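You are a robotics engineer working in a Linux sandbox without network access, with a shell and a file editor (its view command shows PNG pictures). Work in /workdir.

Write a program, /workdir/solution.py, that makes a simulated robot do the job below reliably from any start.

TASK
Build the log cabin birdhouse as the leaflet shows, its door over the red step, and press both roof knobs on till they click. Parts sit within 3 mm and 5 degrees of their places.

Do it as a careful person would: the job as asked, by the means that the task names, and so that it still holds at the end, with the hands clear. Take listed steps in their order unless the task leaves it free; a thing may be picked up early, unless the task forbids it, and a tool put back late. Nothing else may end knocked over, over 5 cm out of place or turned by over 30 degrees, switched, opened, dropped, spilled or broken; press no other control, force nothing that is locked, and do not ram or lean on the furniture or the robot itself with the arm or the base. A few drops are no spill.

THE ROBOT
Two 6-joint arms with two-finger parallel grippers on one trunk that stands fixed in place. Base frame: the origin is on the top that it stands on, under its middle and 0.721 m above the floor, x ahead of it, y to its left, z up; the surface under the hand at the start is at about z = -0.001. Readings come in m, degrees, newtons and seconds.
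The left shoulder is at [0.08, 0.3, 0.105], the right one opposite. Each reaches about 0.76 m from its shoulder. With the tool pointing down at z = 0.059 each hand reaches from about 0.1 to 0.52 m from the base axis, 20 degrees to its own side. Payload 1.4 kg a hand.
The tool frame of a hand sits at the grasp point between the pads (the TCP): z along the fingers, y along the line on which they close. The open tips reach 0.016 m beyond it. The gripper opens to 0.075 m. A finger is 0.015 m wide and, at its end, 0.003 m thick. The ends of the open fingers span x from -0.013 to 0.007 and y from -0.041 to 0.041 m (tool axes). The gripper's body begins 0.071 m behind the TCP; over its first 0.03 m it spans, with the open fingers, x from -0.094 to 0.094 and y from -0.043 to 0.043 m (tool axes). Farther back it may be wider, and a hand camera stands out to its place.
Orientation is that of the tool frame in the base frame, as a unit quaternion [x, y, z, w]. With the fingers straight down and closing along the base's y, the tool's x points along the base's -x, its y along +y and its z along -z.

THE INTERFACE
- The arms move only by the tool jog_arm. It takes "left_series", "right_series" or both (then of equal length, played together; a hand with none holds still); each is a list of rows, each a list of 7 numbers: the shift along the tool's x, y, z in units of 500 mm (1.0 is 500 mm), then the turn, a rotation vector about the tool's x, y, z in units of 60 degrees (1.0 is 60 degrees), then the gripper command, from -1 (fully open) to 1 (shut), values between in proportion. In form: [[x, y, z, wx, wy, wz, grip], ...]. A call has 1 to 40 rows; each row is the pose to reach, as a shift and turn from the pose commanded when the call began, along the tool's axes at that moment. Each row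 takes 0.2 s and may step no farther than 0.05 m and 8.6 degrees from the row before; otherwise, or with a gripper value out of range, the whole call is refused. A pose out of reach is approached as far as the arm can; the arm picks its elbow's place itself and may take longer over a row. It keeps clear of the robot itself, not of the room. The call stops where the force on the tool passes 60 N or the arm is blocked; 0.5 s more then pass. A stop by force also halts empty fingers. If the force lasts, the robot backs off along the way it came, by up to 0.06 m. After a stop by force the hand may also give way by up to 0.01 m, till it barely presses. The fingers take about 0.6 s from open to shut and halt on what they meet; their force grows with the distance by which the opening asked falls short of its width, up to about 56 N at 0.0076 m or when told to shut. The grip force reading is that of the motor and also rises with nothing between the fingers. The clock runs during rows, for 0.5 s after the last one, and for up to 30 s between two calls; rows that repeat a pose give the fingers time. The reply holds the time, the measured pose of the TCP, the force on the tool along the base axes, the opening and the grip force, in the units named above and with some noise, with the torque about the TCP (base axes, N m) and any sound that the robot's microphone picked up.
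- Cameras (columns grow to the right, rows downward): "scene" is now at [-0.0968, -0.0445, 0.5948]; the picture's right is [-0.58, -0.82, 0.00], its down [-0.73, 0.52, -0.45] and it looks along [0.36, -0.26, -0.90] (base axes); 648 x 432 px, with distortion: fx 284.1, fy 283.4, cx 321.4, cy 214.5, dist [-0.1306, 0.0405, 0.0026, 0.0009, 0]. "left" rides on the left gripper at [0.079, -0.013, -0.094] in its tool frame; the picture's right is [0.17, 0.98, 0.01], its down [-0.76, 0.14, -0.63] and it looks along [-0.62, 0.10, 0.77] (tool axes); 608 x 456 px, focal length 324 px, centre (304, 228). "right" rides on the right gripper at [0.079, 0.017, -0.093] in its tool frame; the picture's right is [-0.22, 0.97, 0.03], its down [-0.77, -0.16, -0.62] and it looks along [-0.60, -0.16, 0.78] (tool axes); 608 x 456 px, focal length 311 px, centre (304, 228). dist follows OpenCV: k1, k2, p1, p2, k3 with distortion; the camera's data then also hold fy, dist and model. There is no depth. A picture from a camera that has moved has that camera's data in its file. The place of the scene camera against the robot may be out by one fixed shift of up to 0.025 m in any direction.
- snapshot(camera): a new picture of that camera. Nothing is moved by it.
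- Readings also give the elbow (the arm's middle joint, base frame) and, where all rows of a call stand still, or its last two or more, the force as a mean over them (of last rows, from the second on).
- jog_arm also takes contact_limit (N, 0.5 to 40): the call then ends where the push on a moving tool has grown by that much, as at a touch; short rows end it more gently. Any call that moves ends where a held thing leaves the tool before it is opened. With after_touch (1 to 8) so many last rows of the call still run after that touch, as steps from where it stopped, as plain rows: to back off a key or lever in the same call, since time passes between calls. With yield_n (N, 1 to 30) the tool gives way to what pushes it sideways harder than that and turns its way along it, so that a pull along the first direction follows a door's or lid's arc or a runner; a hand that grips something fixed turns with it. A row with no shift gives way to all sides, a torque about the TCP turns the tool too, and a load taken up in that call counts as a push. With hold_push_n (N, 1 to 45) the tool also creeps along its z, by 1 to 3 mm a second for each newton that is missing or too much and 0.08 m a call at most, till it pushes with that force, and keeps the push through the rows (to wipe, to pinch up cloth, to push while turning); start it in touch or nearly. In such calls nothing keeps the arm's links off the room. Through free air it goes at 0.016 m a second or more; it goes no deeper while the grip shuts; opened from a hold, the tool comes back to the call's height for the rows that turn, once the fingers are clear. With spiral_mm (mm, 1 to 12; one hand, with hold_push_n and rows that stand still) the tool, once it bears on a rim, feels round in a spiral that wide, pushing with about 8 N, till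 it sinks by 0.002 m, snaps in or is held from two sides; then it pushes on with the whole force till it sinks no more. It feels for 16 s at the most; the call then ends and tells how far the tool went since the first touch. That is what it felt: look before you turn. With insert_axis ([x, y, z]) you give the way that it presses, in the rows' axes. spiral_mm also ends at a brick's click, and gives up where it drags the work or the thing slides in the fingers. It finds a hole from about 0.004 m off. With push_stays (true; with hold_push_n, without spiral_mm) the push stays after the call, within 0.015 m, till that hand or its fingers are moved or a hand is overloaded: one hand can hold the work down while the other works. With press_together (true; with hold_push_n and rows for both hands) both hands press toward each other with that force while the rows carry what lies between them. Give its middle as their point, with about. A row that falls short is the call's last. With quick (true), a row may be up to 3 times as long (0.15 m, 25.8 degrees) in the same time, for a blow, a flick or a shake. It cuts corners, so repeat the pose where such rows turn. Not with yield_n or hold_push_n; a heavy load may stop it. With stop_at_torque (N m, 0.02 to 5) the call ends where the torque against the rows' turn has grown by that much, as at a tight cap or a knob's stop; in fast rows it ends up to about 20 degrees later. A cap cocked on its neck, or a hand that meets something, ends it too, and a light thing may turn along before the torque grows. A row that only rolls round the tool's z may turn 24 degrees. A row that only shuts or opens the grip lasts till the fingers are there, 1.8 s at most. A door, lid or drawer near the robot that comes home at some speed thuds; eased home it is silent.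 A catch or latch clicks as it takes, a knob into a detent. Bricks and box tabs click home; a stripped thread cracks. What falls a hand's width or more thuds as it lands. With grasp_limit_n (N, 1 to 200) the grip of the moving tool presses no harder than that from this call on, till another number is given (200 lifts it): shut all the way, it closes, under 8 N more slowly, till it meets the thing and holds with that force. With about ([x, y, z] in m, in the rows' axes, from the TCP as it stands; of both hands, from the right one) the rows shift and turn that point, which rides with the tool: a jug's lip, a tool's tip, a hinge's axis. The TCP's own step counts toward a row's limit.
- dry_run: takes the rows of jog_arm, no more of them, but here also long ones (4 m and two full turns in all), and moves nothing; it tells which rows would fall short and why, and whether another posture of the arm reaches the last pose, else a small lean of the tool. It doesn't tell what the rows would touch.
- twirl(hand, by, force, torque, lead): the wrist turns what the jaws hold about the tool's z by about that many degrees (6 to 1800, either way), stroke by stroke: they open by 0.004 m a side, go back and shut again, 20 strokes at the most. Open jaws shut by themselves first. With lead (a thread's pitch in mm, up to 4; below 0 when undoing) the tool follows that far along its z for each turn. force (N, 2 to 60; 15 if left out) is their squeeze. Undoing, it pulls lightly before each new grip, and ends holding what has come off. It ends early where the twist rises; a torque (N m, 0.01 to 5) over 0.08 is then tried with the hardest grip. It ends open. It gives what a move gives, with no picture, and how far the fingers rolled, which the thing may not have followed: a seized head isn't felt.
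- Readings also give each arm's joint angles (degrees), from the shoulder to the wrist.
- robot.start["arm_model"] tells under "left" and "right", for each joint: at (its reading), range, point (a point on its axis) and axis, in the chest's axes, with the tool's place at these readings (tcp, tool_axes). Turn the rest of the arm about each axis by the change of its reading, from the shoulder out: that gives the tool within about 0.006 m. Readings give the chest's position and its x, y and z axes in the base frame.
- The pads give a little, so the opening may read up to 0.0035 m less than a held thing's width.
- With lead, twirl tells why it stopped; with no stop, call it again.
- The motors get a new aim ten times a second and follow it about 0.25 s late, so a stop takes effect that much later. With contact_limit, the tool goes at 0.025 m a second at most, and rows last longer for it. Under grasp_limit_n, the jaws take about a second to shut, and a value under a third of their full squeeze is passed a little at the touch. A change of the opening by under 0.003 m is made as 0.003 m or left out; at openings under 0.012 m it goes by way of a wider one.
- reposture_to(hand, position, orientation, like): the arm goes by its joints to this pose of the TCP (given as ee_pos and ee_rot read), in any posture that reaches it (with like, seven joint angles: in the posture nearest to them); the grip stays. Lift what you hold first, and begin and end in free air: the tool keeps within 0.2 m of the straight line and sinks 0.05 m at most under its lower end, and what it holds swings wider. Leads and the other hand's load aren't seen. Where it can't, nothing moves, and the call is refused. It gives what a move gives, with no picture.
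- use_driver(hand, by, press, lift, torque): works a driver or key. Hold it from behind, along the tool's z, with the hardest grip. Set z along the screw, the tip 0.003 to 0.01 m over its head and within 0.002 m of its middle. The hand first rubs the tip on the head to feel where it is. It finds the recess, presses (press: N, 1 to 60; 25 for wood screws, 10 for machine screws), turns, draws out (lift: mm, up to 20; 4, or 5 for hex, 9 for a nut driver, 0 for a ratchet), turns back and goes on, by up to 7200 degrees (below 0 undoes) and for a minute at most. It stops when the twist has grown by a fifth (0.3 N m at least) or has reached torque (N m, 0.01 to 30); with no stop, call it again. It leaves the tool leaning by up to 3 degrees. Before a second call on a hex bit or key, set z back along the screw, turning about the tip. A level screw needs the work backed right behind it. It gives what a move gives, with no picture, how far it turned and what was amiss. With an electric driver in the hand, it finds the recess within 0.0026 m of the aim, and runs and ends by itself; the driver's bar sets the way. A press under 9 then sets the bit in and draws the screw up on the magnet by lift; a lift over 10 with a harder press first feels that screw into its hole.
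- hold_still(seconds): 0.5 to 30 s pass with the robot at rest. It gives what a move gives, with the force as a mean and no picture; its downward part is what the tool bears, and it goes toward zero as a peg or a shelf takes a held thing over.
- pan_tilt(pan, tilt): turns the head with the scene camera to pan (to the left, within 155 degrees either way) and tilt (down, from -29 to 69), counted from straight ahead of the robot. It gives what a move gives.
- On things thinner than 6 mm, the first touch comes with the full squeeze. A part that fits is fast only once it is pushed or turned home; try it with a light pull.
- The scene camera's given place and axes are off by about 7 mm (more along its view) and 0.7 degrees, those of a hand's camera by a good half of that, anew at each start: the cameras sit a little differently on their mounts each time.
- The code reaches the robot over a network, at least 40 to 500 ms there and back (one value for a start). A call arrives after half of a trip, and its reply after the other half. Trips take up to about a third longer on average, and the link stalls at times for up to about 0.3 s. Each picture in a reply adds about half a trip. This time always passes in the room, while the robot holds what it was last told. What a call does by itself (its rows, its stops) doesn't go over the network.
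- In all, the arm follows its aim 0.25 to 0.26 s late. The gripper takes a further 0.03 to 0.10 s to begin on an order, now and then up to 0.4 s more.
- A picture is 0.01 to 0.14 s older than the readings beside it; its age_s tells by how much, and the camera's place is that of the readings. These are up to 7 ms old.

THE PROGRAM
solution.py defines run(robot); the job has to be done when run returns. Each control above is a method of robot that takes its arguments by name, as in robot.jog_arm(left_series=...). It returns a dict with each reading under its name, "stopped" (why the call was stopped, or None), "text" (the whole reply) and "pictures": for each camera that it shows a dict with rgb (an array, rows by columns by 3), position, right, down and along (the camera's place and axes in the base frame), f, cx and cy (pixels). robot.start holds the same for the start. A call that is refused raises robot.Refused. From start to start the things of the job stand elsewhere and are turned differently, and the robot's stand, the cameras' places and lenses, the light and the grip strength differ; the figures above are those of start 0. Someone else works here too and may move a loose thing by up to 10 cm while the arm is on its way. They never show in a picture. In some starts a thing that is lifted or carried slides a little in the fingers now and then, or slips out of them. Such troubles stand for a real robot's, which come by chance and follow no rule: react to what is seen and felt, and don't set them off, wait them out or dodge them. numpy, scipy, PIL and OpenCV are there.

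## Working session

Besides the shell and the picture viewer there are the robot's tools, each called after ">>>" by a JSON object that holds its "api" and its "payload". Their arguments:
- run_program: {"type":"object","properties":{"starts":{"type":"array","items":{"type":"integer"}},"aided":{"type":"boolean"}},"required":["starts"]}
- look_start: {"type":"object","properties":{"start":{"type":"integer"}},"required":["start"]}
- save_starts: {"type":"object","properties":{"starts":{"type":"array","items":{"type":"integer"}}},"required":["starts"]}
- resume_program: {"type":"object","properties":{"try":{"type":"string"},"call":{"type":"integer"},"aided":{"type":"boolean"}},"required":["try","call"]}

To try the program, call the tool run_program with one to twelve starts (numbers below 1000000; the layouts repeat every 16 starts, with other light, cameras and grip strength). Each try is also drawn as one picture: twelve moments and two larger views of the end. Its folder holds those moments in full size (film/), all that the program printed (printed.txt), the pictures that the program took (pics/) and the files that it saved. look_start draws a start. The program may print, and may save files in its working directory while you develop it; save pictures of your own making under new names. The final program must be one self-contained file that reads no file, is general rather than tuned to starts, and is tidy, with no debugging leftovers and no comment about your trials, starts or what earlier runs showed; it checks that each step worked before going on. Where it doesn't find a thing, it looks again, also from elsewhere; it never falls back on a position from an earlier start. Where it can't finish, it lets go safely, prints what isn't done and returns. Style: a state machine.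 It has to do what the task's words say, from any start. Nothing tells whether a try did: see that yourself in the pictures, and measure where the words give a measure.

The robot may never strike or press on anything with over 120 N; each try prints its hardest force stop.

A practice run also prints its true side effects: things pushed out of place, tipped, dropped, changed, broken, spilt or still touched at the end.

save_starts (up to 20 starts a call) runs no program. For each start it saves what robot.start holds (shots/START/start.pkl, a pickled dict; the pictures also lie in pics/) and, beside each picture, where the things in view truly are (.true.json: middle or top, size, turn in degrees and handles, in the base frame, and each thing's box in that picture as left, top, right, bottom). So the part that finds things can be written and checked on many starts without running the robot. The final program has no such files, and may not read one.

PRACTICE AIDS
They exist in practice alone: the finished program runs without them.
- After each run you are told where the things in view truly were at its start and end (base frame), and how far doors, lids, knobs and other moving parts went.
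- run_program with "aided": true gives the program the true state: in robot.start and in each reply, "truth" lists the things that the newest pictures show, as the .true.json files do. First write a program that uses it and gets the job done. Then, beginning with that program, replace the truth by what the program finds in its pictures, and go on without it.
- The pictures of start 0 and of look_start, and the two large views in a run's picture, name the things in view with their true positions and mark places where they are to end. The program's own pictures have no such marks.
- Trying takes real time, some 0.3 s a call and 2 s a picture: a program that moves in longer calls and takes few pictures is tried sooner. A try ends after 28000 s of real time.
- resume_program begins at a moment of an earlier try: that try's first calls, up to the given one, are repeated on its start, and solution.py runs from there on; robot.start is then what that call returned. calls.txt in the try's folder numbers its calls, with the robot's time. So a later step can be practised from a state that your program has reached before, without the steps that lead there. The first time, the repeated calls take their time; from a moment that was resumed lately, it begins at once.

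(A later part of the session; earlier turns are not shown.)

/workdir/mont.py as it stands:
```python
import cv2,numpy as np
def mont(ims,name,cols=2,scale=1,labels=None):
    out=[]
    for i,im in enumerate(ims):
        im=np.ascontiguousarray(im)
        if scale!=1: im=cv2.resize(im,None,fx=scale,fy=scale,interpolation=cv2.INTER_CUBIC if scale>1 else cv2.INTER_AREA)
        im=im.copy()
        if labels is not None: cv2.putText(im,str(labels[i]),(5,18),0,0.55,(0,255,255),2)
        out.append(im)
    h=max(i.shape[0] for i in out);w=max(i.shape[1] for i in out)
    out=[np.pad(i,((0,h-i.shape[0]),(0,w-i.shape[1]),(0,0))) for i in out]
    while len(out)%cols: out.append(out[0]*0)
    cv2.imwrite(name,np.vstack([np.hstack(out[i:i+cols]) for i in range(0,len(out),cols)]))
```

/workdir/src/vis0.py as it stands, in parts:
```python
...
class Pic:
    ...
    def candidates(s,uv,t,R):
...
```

View /workdir/v/a.png

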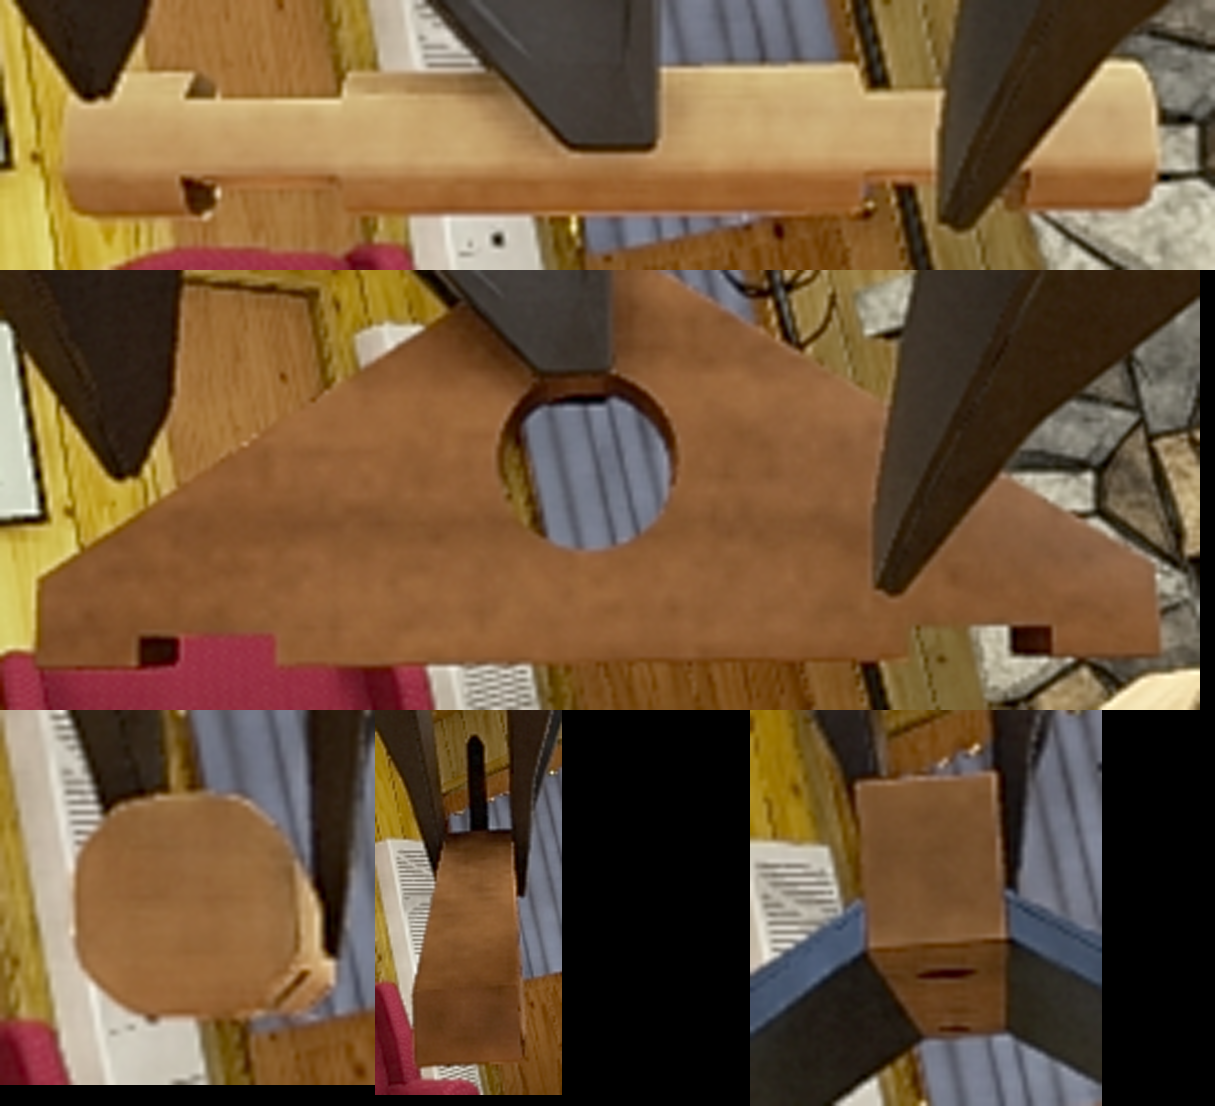

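```bash
cd /workdir && cat > h1.py <<'E'
import pickle
from mont import *
L=pickle.load(open('runs/008_start0/log.pkl','rb'))
D={l[0]:l for l in L}
ims=[D[t][3]['pictures']['right']['rgb'][:,:,::-1] for t in('log pre','log grip','gable pre','gable grip','roof pre','roof grip')]
mont(ims,'v/a.png',2,1)
ims=[D[t][2]['pictures']['left']['rgb'][::-1,::-1,::-1] for t in('hand side','hand end')]
mont([(255*(i/255.)**0.6).astype(np.uint8) for i in ims],'v/b.png',2,1)
for t in('knob pre','knob at','knob side','hand side'): print(t,D[t][1]['right_ee_pos'],D[t][1]['right_joint angles'],D[t][1]['left_ee_pos'])
E
python h1.py; cat runs/008_start0/calls.txt | sed -n '125,150p' | cut -c1-200
```

```text
knob pre [0.2594, 0.0802, 0.1769] [62.3, 33.5, 0.0, 48.3, 80.9, 90.4, 2.3] [0.3709, 0.1789, 0.1816]
knob at [0.2594, 0.0802, 0.1769] [62.3, 33.5, 0.0, 48.3, 80.9, 90.4, 2.3] [0.3709, 0.1789, 0.1816]
knob side [0.3412, -0.0864, 0.2589] [33.5, 16.0, 0.0, 54.6, 87.6, 84.1, 8.0] [0.3434, -0.0136, 0.1925]
hand side [0.3481, -0.0707, 0.1706] [37.2, 28.1, 0.0, 58.1, 87.5, 89.6, 10.1] [0.2909, 0.0825, 0.2492]
125 189.8 s jog_arm
126 192.8 s jog_arm
127 194.4 s jog_arm
128 196.0 s jog_arm
129 197.2 s jog_arm
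130 198.4 s jog_arm
131 199.7 s hold_still
132 200.0 s snapshot
133 200.5 s snapshot
134 201.8 s jog_arm
135 203.0 s jog_arm
136 204.3 s hold_still
137 204.6 s snapshot
138 205.1 s snapshot
139 207.2 s jog_arm
140 208.5 s hold_still
141 208.8 s snapshot
142 209.2 s snapshot
143 211.4 s jog_arm
144 212.6 s jog_arm
145 214.4 s jog_arm
146 215.6 s jog_arm
147 217.1 s reposture_to
148 218.4 s hold_still
149 218.7 s snapshot
150 219.1 s snapshot
```

View /workdir/v/a.png

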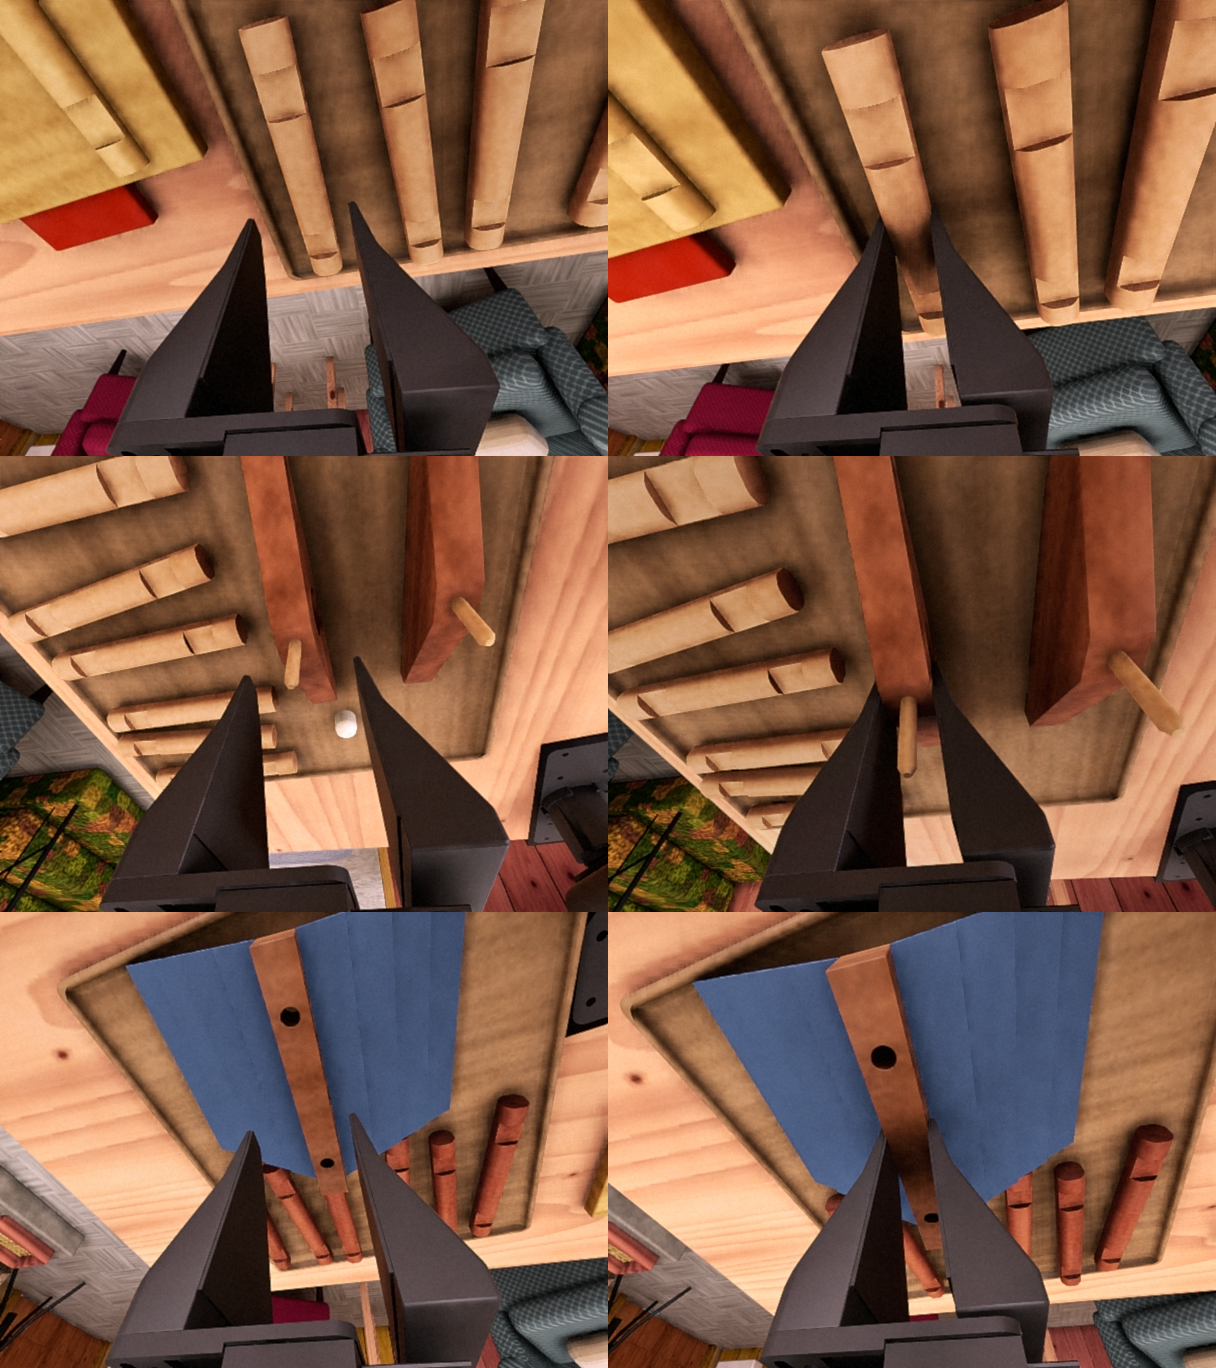

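View /workdir/v/b.png

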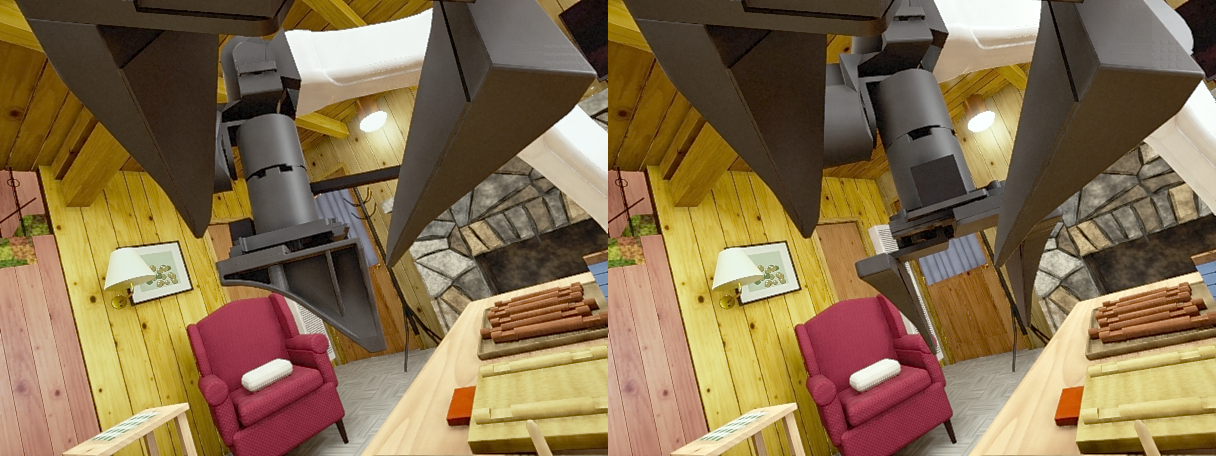

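```bash
cd /workdir && cat > h2.py <<'E'
exec(open('src/kin0.py').read());exec(open('src/vis0.py').read())
from mont import *
np.set_printoptions(precision=1,suppress=True,linewidth=170)
L=pickle.load(open('runs/008_start0/log.pkl','rb'));D={l[0]:l for l in L}
p=D['log end'][2]['pictures']['left'];pic=Pic(p)
print(pic.f,pic.c)
# radial outline of the end face
c=np.array([312.5,210.5]);an=np.radians(np.arange(0,360,7.5));out=[]
uv=c+22.5*np.c_[np.cos(an),np.sin(an)];t=np.c_[np.sin(an),-np.cos(an)]*0.3
n,pos,st=pic.candidates(uv,t/0.3,3)
P=uv+n*pos[:,:1]
print(np.c_[np.degrees(an),np.linalg.norm(P-c,axis=1),st[:,0]*100].T)
im=cv2.resize(p['rgb'][180:245,280:345,::-1],None,fx=12,fy=12,interpolation=cv2.INTER_LANCZOS4)
for q in (P-[280,180]+.5)*12: cv2.circle(im,(int(q[0]),int(q[1])),2,(0,255,0),-1)
cv2.imwrite('v/a.png',im)
E
python h2.py
```

```text
323.6 [303.5 227.5]
[[  0.    7.5  15.   22.5  30.   37.5  45.   52.5  60.   67.5  75.   82.5  90.   97.5 105.  112.5 120.  127.5 135.  142.5 150.  157.5 165.  172.5 180.  187.5 195.
  202.5 210.  217.5 225.  232.5 240.  247.5 255.  262.5 270.  277.5 285.  292.5 300.  307.5 315.  322.5 330.  337.5 345.  352.5]
 [ 22.1  22.3  22.7  23.1  23.3  23.1  22.9  24.2  24.   23.3  23.   22.7  22.6  22.9  23.   22.8  23.   23.2  23.5  23.8  24.   23.1  26.3  26.3  22.7  23.3  24.2
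   24.5  24.3  26.2  25.9  21.3  26.4  25.   23.8  22.3  22.3  22.6  23.7  23.8  23.7  23.7  23.6  23.7  23.7  23.4  22.5  22.1]
 [ 34.3  34.7  36.1  36.1  33.8  30.7  19.2  29.1  40.9  42.1  41.6  28.4  22.9  18.2  19.6  21.4  20.6  22.5  21.7  20.3  18.9  17.5  46.3  59.6  21.6  20.   20.4
   18.6  14.7  22.   12.8   2.1  14.6  10.   11.2  18.4  38.   34.7  31.2  37.6  36.6  36.6  37.8  36.2  31.7  30.3  30.2  34.8]]
```

View /workdir/v/a.png

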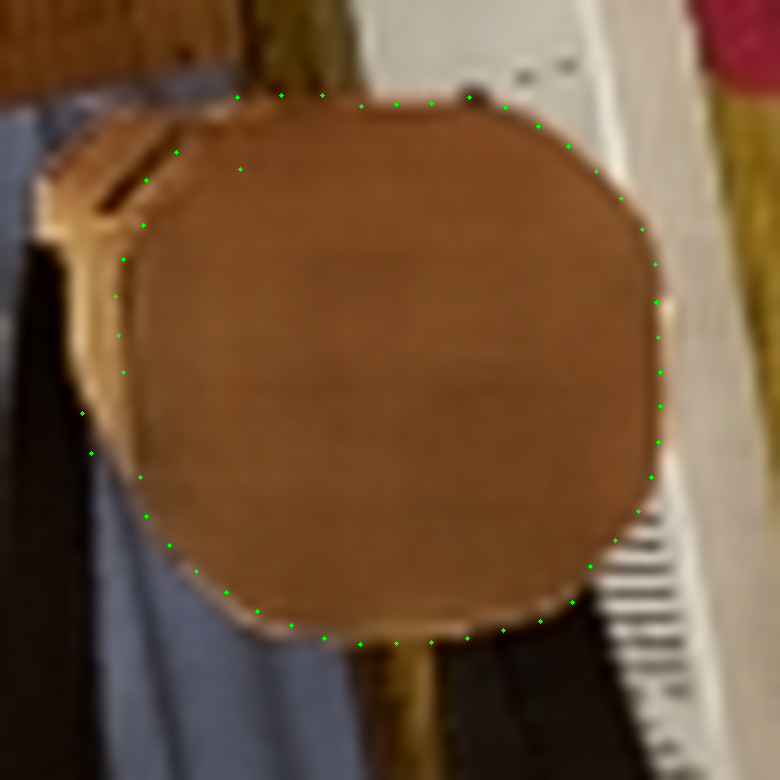

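```bash
cd /workdir && mkdir -p m && cat > m/a_math.py <<'E'
"""Builds the log cabin birdhouse.

The parts are found by fitting their edges to the pictures.  One Kalman filter holds the poses
of all parts together with the errors of the arms and cameras, so every look also calibrates
the robot.  A state machine (class Builder) fetches, seats and checks one part after another.

Poses are 4 x 4 matrices in metres; the world frame is the base frame with z = 0 on the table.
Angles are in degrees, except in twists (x, y, z and a rotation vector in radians).
"""
import itertools

import cv2
import numpy as np
from scipy.spatial import ConvexHull
from scipy.spatial.transform import Rotation

MM = 0.001
X, Y, Z = 0, 1, 2


# ------------------------------------------------------------------------------------ poses

def frame(rotation=np.eye(3), position=(0, 0, 0)):
    pose = np.eye(4)
    pose[:3, :3], pose[:3, 3] = rotation, position
    return pose


def shift(x=0.0, y=0.0, z=0.0):
    return frame(position=(x, y, z))


def turn(axis, degrees):
    pose = np.eye(4)
    i, j, angle = (axis + 1) % 3, (axis + 2) % 3, np.radians(degrees)
    pose[i, i] = pose[j, j] = np.cos(angle)
    pose[j, i] = np.sin(angle)
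    pose[i, j] = -pose[j, i]
    return pose


def inverse(pose):
    return frame(pose[:3, :3].T, -pose[:3, 3] @ pose[:3, :3])


def transform(pose, points):
    return points @ pose[:3, :3].T + pose[:3, 3]


def from_twist(twist):
    return frame(cv2.Rodrigues(np.array(twist[3:], float))[0], twist[:3])


def to_twist(pose):
    return np.r_[pose[:3, 3], Rotation.from_matrix(pose[:3, :3]).as_rotvec()]


def spread(millimetres, degrees):
    """Six standard deviations of a twist; each argument is one number or three."""
    return np.r_[np.ones(3) * millimetres * MM, np.ones(3) * np.radians(degrees)]


def heading(pose):
    return np.degrees(np.arctan2(pose[1, 0], pose[0, 0]))


def lean(pose):
    """Angle between the z axis of a pose and that of its parent frame."""
    return np.degrees(np.arccos(np.clip(pose[2, 2], -1, 1)))


def norm(vectors):
    return np.linalg.norm(vectors, axis=-1)


# ------------------------------------------------------------------------------- kinematics

JOINT_LOW = np.array([-148, -88, 2, -88, 2, -118.0])
JOINT_HIGH = np.array([173, 118, 175, 88, 178, 118.0])
SHOULDER = {"left": np.array([0.06, 0.3, 0.105]), "right": np.array([0.06, -0.3, 0.105])}
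MIRROR = {"left": -1, "right": 1}
WRIST_TO_TCP = np.array([0.044, 0, 0.1663])
TOOL_DOWN = turn(Y, 180)


def link_frames(side, q):
    """Frames at the shoulder, the elbow, the two wrist joints and the TCP."""
    m = MIRROR[side]
    shoulder = shift(*SHOULDER[side]) @ turn(Z, m * q[0]) @ shift(0.02) @ turn(Y, q[1])
    elbow = shoulder @ shift(z=0.264) @ turn(Y, q[2])
    wrist = elbow @ shift(-0.06, 0, 0.245) @ turn(Y, q[3])
    hand = wrist @ shift(z=0.074) @ turn(X, m * (q[4] - 90)) @ turn(Z, m * q[5])
    return shoulder, elbow, wrist, hand, hand @ shift(*WRIST_TO_TCP)


def forward(side, q):
    return link_frames(side, q)[-1]


def solve_joints(side, pose):
    """Elbow-up joint angles for a tool pose, or None if it is too far away."""
    m = MIRROR[side]
    hand = transform(pose, -WRIST_TO_TCP) - SHOULDER[side]
    azimuth = np.degrees(np.arctan2(hand[1], hand[0]))
    r = (turn(Z, -azimuth) @ pose)[:3, :3]
    pitch = np.arctan2(r[0, 2], r[2, 2]) % (2 * np.pi)
    sideways, roll = np.degrees([np.arcsin(np.clip(-r[1, 2], -1, 1)), np.arctan2(r[1, 0], r[1, 1])])
    out = np.hypot(hand[0], hand[1]) - 0.02 - 0.074 * np.sin(pitch)
    up = hand[2] - 0.074 * np.cos(pitch)
    upper, fore = 0.264, np.hypot(0.245, 0.06)
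    cosine = (out ** 2 + up ** 2 - upper ** 2 - fore ** 2) / (2 * upper * fore)
    if abs(cosine) > 1:
        return None
    bend = np.arccos(cosine)
    shoulder = np.arctan2(out, up) - np.arctan2(fore * np.sin(bend), upper + fore * cosine)
    elbow = bend + np.arctan2(0.06, 0.245)
    return np.array([m * azimuth, *np.degrees([shoulder, elbow, pitch - shoulder - elbow]),
                     90 + m * sideways, m * roll])


def gravity_torques(side, q):
    """Rough torques (N m) of the arm's own weight about its three pitch joints."""
    shoulder, elbow, wrist, hand, tool = (f[:3, 3] for f in link_frames(side, q))
    outward = turn(Z, MIRROR[side] * q[0])[:3, 0]
    masses = [(1.5, (shoulder + elbow) / 2), (1.0, (elbow + wrist) / 2), (1.2, (wrist + hand + tool) / 3)]
    return np.array([sum(9.81 * mass * (centre - pivot) @ outward for mass, centre in masses[i:])
                     for i, pivot in enumerate((shoulder, elbow, wrist))])
E
cat g3.py | head -40; cat g4.py | head -50; python - <<'E'
import json
d=json.load(open('/workdir/shots/0/pics/000_scene.true.json'))
print(json.dumps(d)[:900])
E
```

```text
exec(open('src/kin0.py').read());exec(open('src/vis0.py').read())
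from scipy.optimize import least_squares
np.set_printoptions(precision=2,suppress=True,linewidth=170)
V=pickle.load(open('v/floorviews2.pkl','rb'))
SC=np.r_[[1000]*3,[57.3]*3]
def chain(q):
    T=T_(rz(q[0]),[0.06,-0.3,0.105]);F=[T]
    for R,p in((ry(q[1]),[0.02,0,0]),(ry(q[2]),[0,0,0.264]),(ry(q[3]),[-0.06,0,0.245]),(rx(q[4]-90),[0,0,0.074]),(rz(q[5]),[0,0,0])):
        T=T@T_(R,p);F.append(T)
    return F
AX=[2,1,1,1,0,2]
def grav(q):
    F=chain(q);coms=[(1,[0,0,0.13],1.3),(2,[-0.05,0,0.12],0.9),(3,[0,0,0.04],0.45),(4,[0,0,0.02],0.4),(5,[0.02,0,0.09],0.7)]
    t=np.zeros(6)
    for l,c,m in coms:
        p=ap(F[l],np.array(c))
        for j in range(l+1): t[j]+=np.cross(p-F[j][:3,3],[0,0,-9.81*m])@F[j][:3,AX[j]]
    return t
for st in(0,2):
    L=pickle.load(open(f'runs/006_start{st}/log.pkl','rb'))
    C0=[inv(pose(l[1]))@camT(l[2]['pictures']['right']) for l in L if l[2]]
    C=T_(Rot.from_matrix([c[:3,:3] for c in C0]).mean().as_matrix(),np.mean([c[:3,3] for c in C0],0))
    D=[(ik(Tc@inv(C)),T,H,ik(L[n][3]),n) for Tc,T,s,n,H,sc in V if s==st and sc>0.72]
    Dv=[d for d in D if d[4]<32];G=np.array([grav(d[0]) for d in Dv]);print('grav mean/std',G.mean(0),G.std(0))
    Hs=sorted(set(d[2].tobytes() for d in Dv))
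    def model(x,d,use):
        q,T,H,qc,n=d;g=grav(q)
        dq=x[:6]+use[0]*x[12:18]*g+use[1]*x[18:24]*np.sign(qc-q)+use[2]*x[24:30]*(q-[0,20,90,70,90,0])/100
        h=x[30+3*Hs.index(H.tobytes()):][:3]
        Hw=H@T_(rz(h[2]),[h[0]/1000,h[1]/1000,0])
        return log6(inv(Hw@T_(None,[0,0,.05]))@fk(q+dq)@C@exp6(x[6:12]/SC)@T@T_(None,[0,0,.05]))*SC
    for use in[(0,0,0),(1,0,0),(0,1,0),(0,0,1),(1,1,0),(1,1,1)]:
        f=lambda x:np.r_[np.concatenate([model(x,d,use)/[.5,.5,.5,.15,.15,.15] for d in Dv]),x/np.r_[[5]*6,4,4,4,.5,.5,.5,[2]*6,[1]*6,[2]*6,[.5]*6]]
        x=least_squares(f,np.zeros(36)).x
        print(use,'rms',np.array([model(x,d,use) for d in Dv]).std(0))
        if use in[(0,0,0),(1,1,1)]:print(' off',x[:6],'cam',x[6:12],'\n grav',x[12:18],'play',x[18:24],'gain',x[24:30])
    print('raw',np.array([model(x*0,d,use) for d in Dv[:5]]))
exec(open('src/kin0.py').read());exec(open('src/vis0.py').read())
from mont import *
import glob
np.set_printoptions(precision=1,suppress=True,linewidth=170)
def fing(w,**G):
    s=Shape();n=4
    lev=[(G['z%d'%i],G['a%d'%i],G['b%d'%i],G['t%d'%i],G['i%d'%i]) for i in range(n)]
    for g in(1,-1):
        R=[np.array([(x,g*(w/2+y),z) for x,y in((a,i),(b,i),(b,t),(a,t*0.6))]) for z,a,b,t,i in lev]
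        for A,B,m in zip(R,R[1:],(5,12,16)):
            s.solid(np.vstack([A,B]))
            for k in range(3): s.line([A[k],B[k]],'f',n=m)
        s.line(R[0][[0,1,2]],'tip',n=4)
    return s.done()
G=dict(z0=15,a0=-2,b0=6.5,t0=2.5,i0=0,z1=8,a1=-9,b1=7,t1=3.8,i1=0,z2=-15,a2=-27,b2=7,t2=8,i2=0,z3=-45,a3=-52,b3=7,t3=20,i3=0)
views=[]
for f in sorted(glob.glob('shots/*/start.pkl')):
    r=pickle.load(open(f,'rb'))
    for h in('right','left'):
        pic=Pic(r['pictures'][h]);T=inv(pic.T)@pose(r,h);views.append([pic,T,T.copy(),75.])
info=np.diag(1/np.r_[[0.003]*3,[0.005]*3]**2)
def locf(pic,sh,T):
    best=None
    E=edge_maps(pic,2);i,P,uv,t=visible(pic,[(sh,T)],0);o=np.round(np.arctan2(t[:,0],-t[:,1])/np.pi*12).astype(int)%12
    g=np.arange(-9,9.1,1)*MM;S=np.array([(x,y,z) for x in g for y in g for z in g]);p=pic.proj(ap(T,P)[None]+S[:,None]);H,W=pic.mask.shape
    sc=E[o,np.clip(p[...,1]+1.5,0,H+1).astype(int),np.clip(p[...,0]+1.5,0,W+1).astype(int)].mean(1)-2*(S**2).sum(1)*100
    return T_(None,S[sc.argmax()])@T
sh=fing(75,**G)
for v in views: v[1]=locf(v[0],sh,v[1])
info=np.diag(1/np.r_[[0.05]*3,[0.0003]*3]**2)
mk=lambda **G:fing(75,**G)
free=['z0']+[k+str(i) for k in'abt' for i in range(4) if k+str(i)!='b2']
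for k in range(3):
    shape_fit(mk,G,free,views,3,sched=((8,4),(5,2),(3,1.0)),info=info)
    sh=fing(75,**G);sc=[]
    for v in views: v[1],r=fit(v[0],[(sh,locf(v[0],sh,v[2]))],0,info);sc.append(r['score'])
    d=np.array([log6(inv(v[2])@v[1])[:3]*1000 for v in views]);print(np.median(d[::2],0),np.median(d[1::2],0),d.std(0),np.percentile(sc,[0,10,50]))
mont([draw(v[0],[(sh,v[1])],2)[300:] for v in (views[0],views[3])],'v/a.png',cols=1)
{"time_s": 0.0, "things": [{"name": "birdhouse floor", "centre": [0.267, -0.264, 0.012], "size": [0.19, 0.192, 0.026], "yaw": 87.0, "tilt": 0, "foot_top_z": [-0.001, 0.024], "box": [262, 134, 350, 215]}, {"name": "long log", "centre": [0.204, -0.695, 0.014], "size": [0.17, 0.02, 0.02], "yaw": 171.0, "tilt": 0, "foot_top_z": [0.005, 0.024], "box": [422, 89, 466, 133]}, {"name": "long log", "centre": [0.213, -0.651, 0.014], "size": [0.17, 0.02, 0.02], "yaw": -2.0, "tilt": 0, "foot_top_z": [0.005, 0.024], "box": [408, 93, 453, 134]}, {"name": "short log", "centre": [0.364, -0.127, 0.014], "size": [0.144, 0.02, 0.02], "yaw": -9.0, "tilt": 0, "foot_top_z": [0.005, 0.024], "box": [227, 143, 255, 190]}, {"name": "short log", "centre": [0.377, -0.072, 0.014], "size": [0.144, 0.02, 0.02], "yaw": -2.0, "tilt": 0, "foot_top_z": [0.005, 0.024], "box": [203, 151, 235, 197]}, {"name": "long log", "cen
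```

```bash
cd /workdir && cat > h1.py <<'E'
import pickle
from mont import *
L=pickle.load(open('runs/008_start0/log.pkl','rb'))
D={l[0]:l for l in L}
up=lambda im,s:cv2.resize(np.ascontiguousarray(im[:,:,::-1]),None,fx=s,fy=s,interpolation=cv2.INTER_CUBIC)
a=up(D['hand side'][2]['pictures']['left']['rgb'][::-1,::-1][350:456,430:608],3.4)
b=up(D['log pre'][3]['pictures']['right']['rgb'][60:260,0:220],2.7)
M=pickle.load(open('runs/004_start0/log.pkl','rb'))
c=up(M[1][2]['pictures']['right']['rgb'][0:330,100:520],1.45)
N=pickle.load(open('runs/006_start2/log.pkl','rb'))
d=up(N[3][2]['pictures']['right']['rgb'][0:330,100:520],1.45)
mont([a,b,c,d],'v/a.png',2)
E
python h1.py
```

```text
(no output)
```

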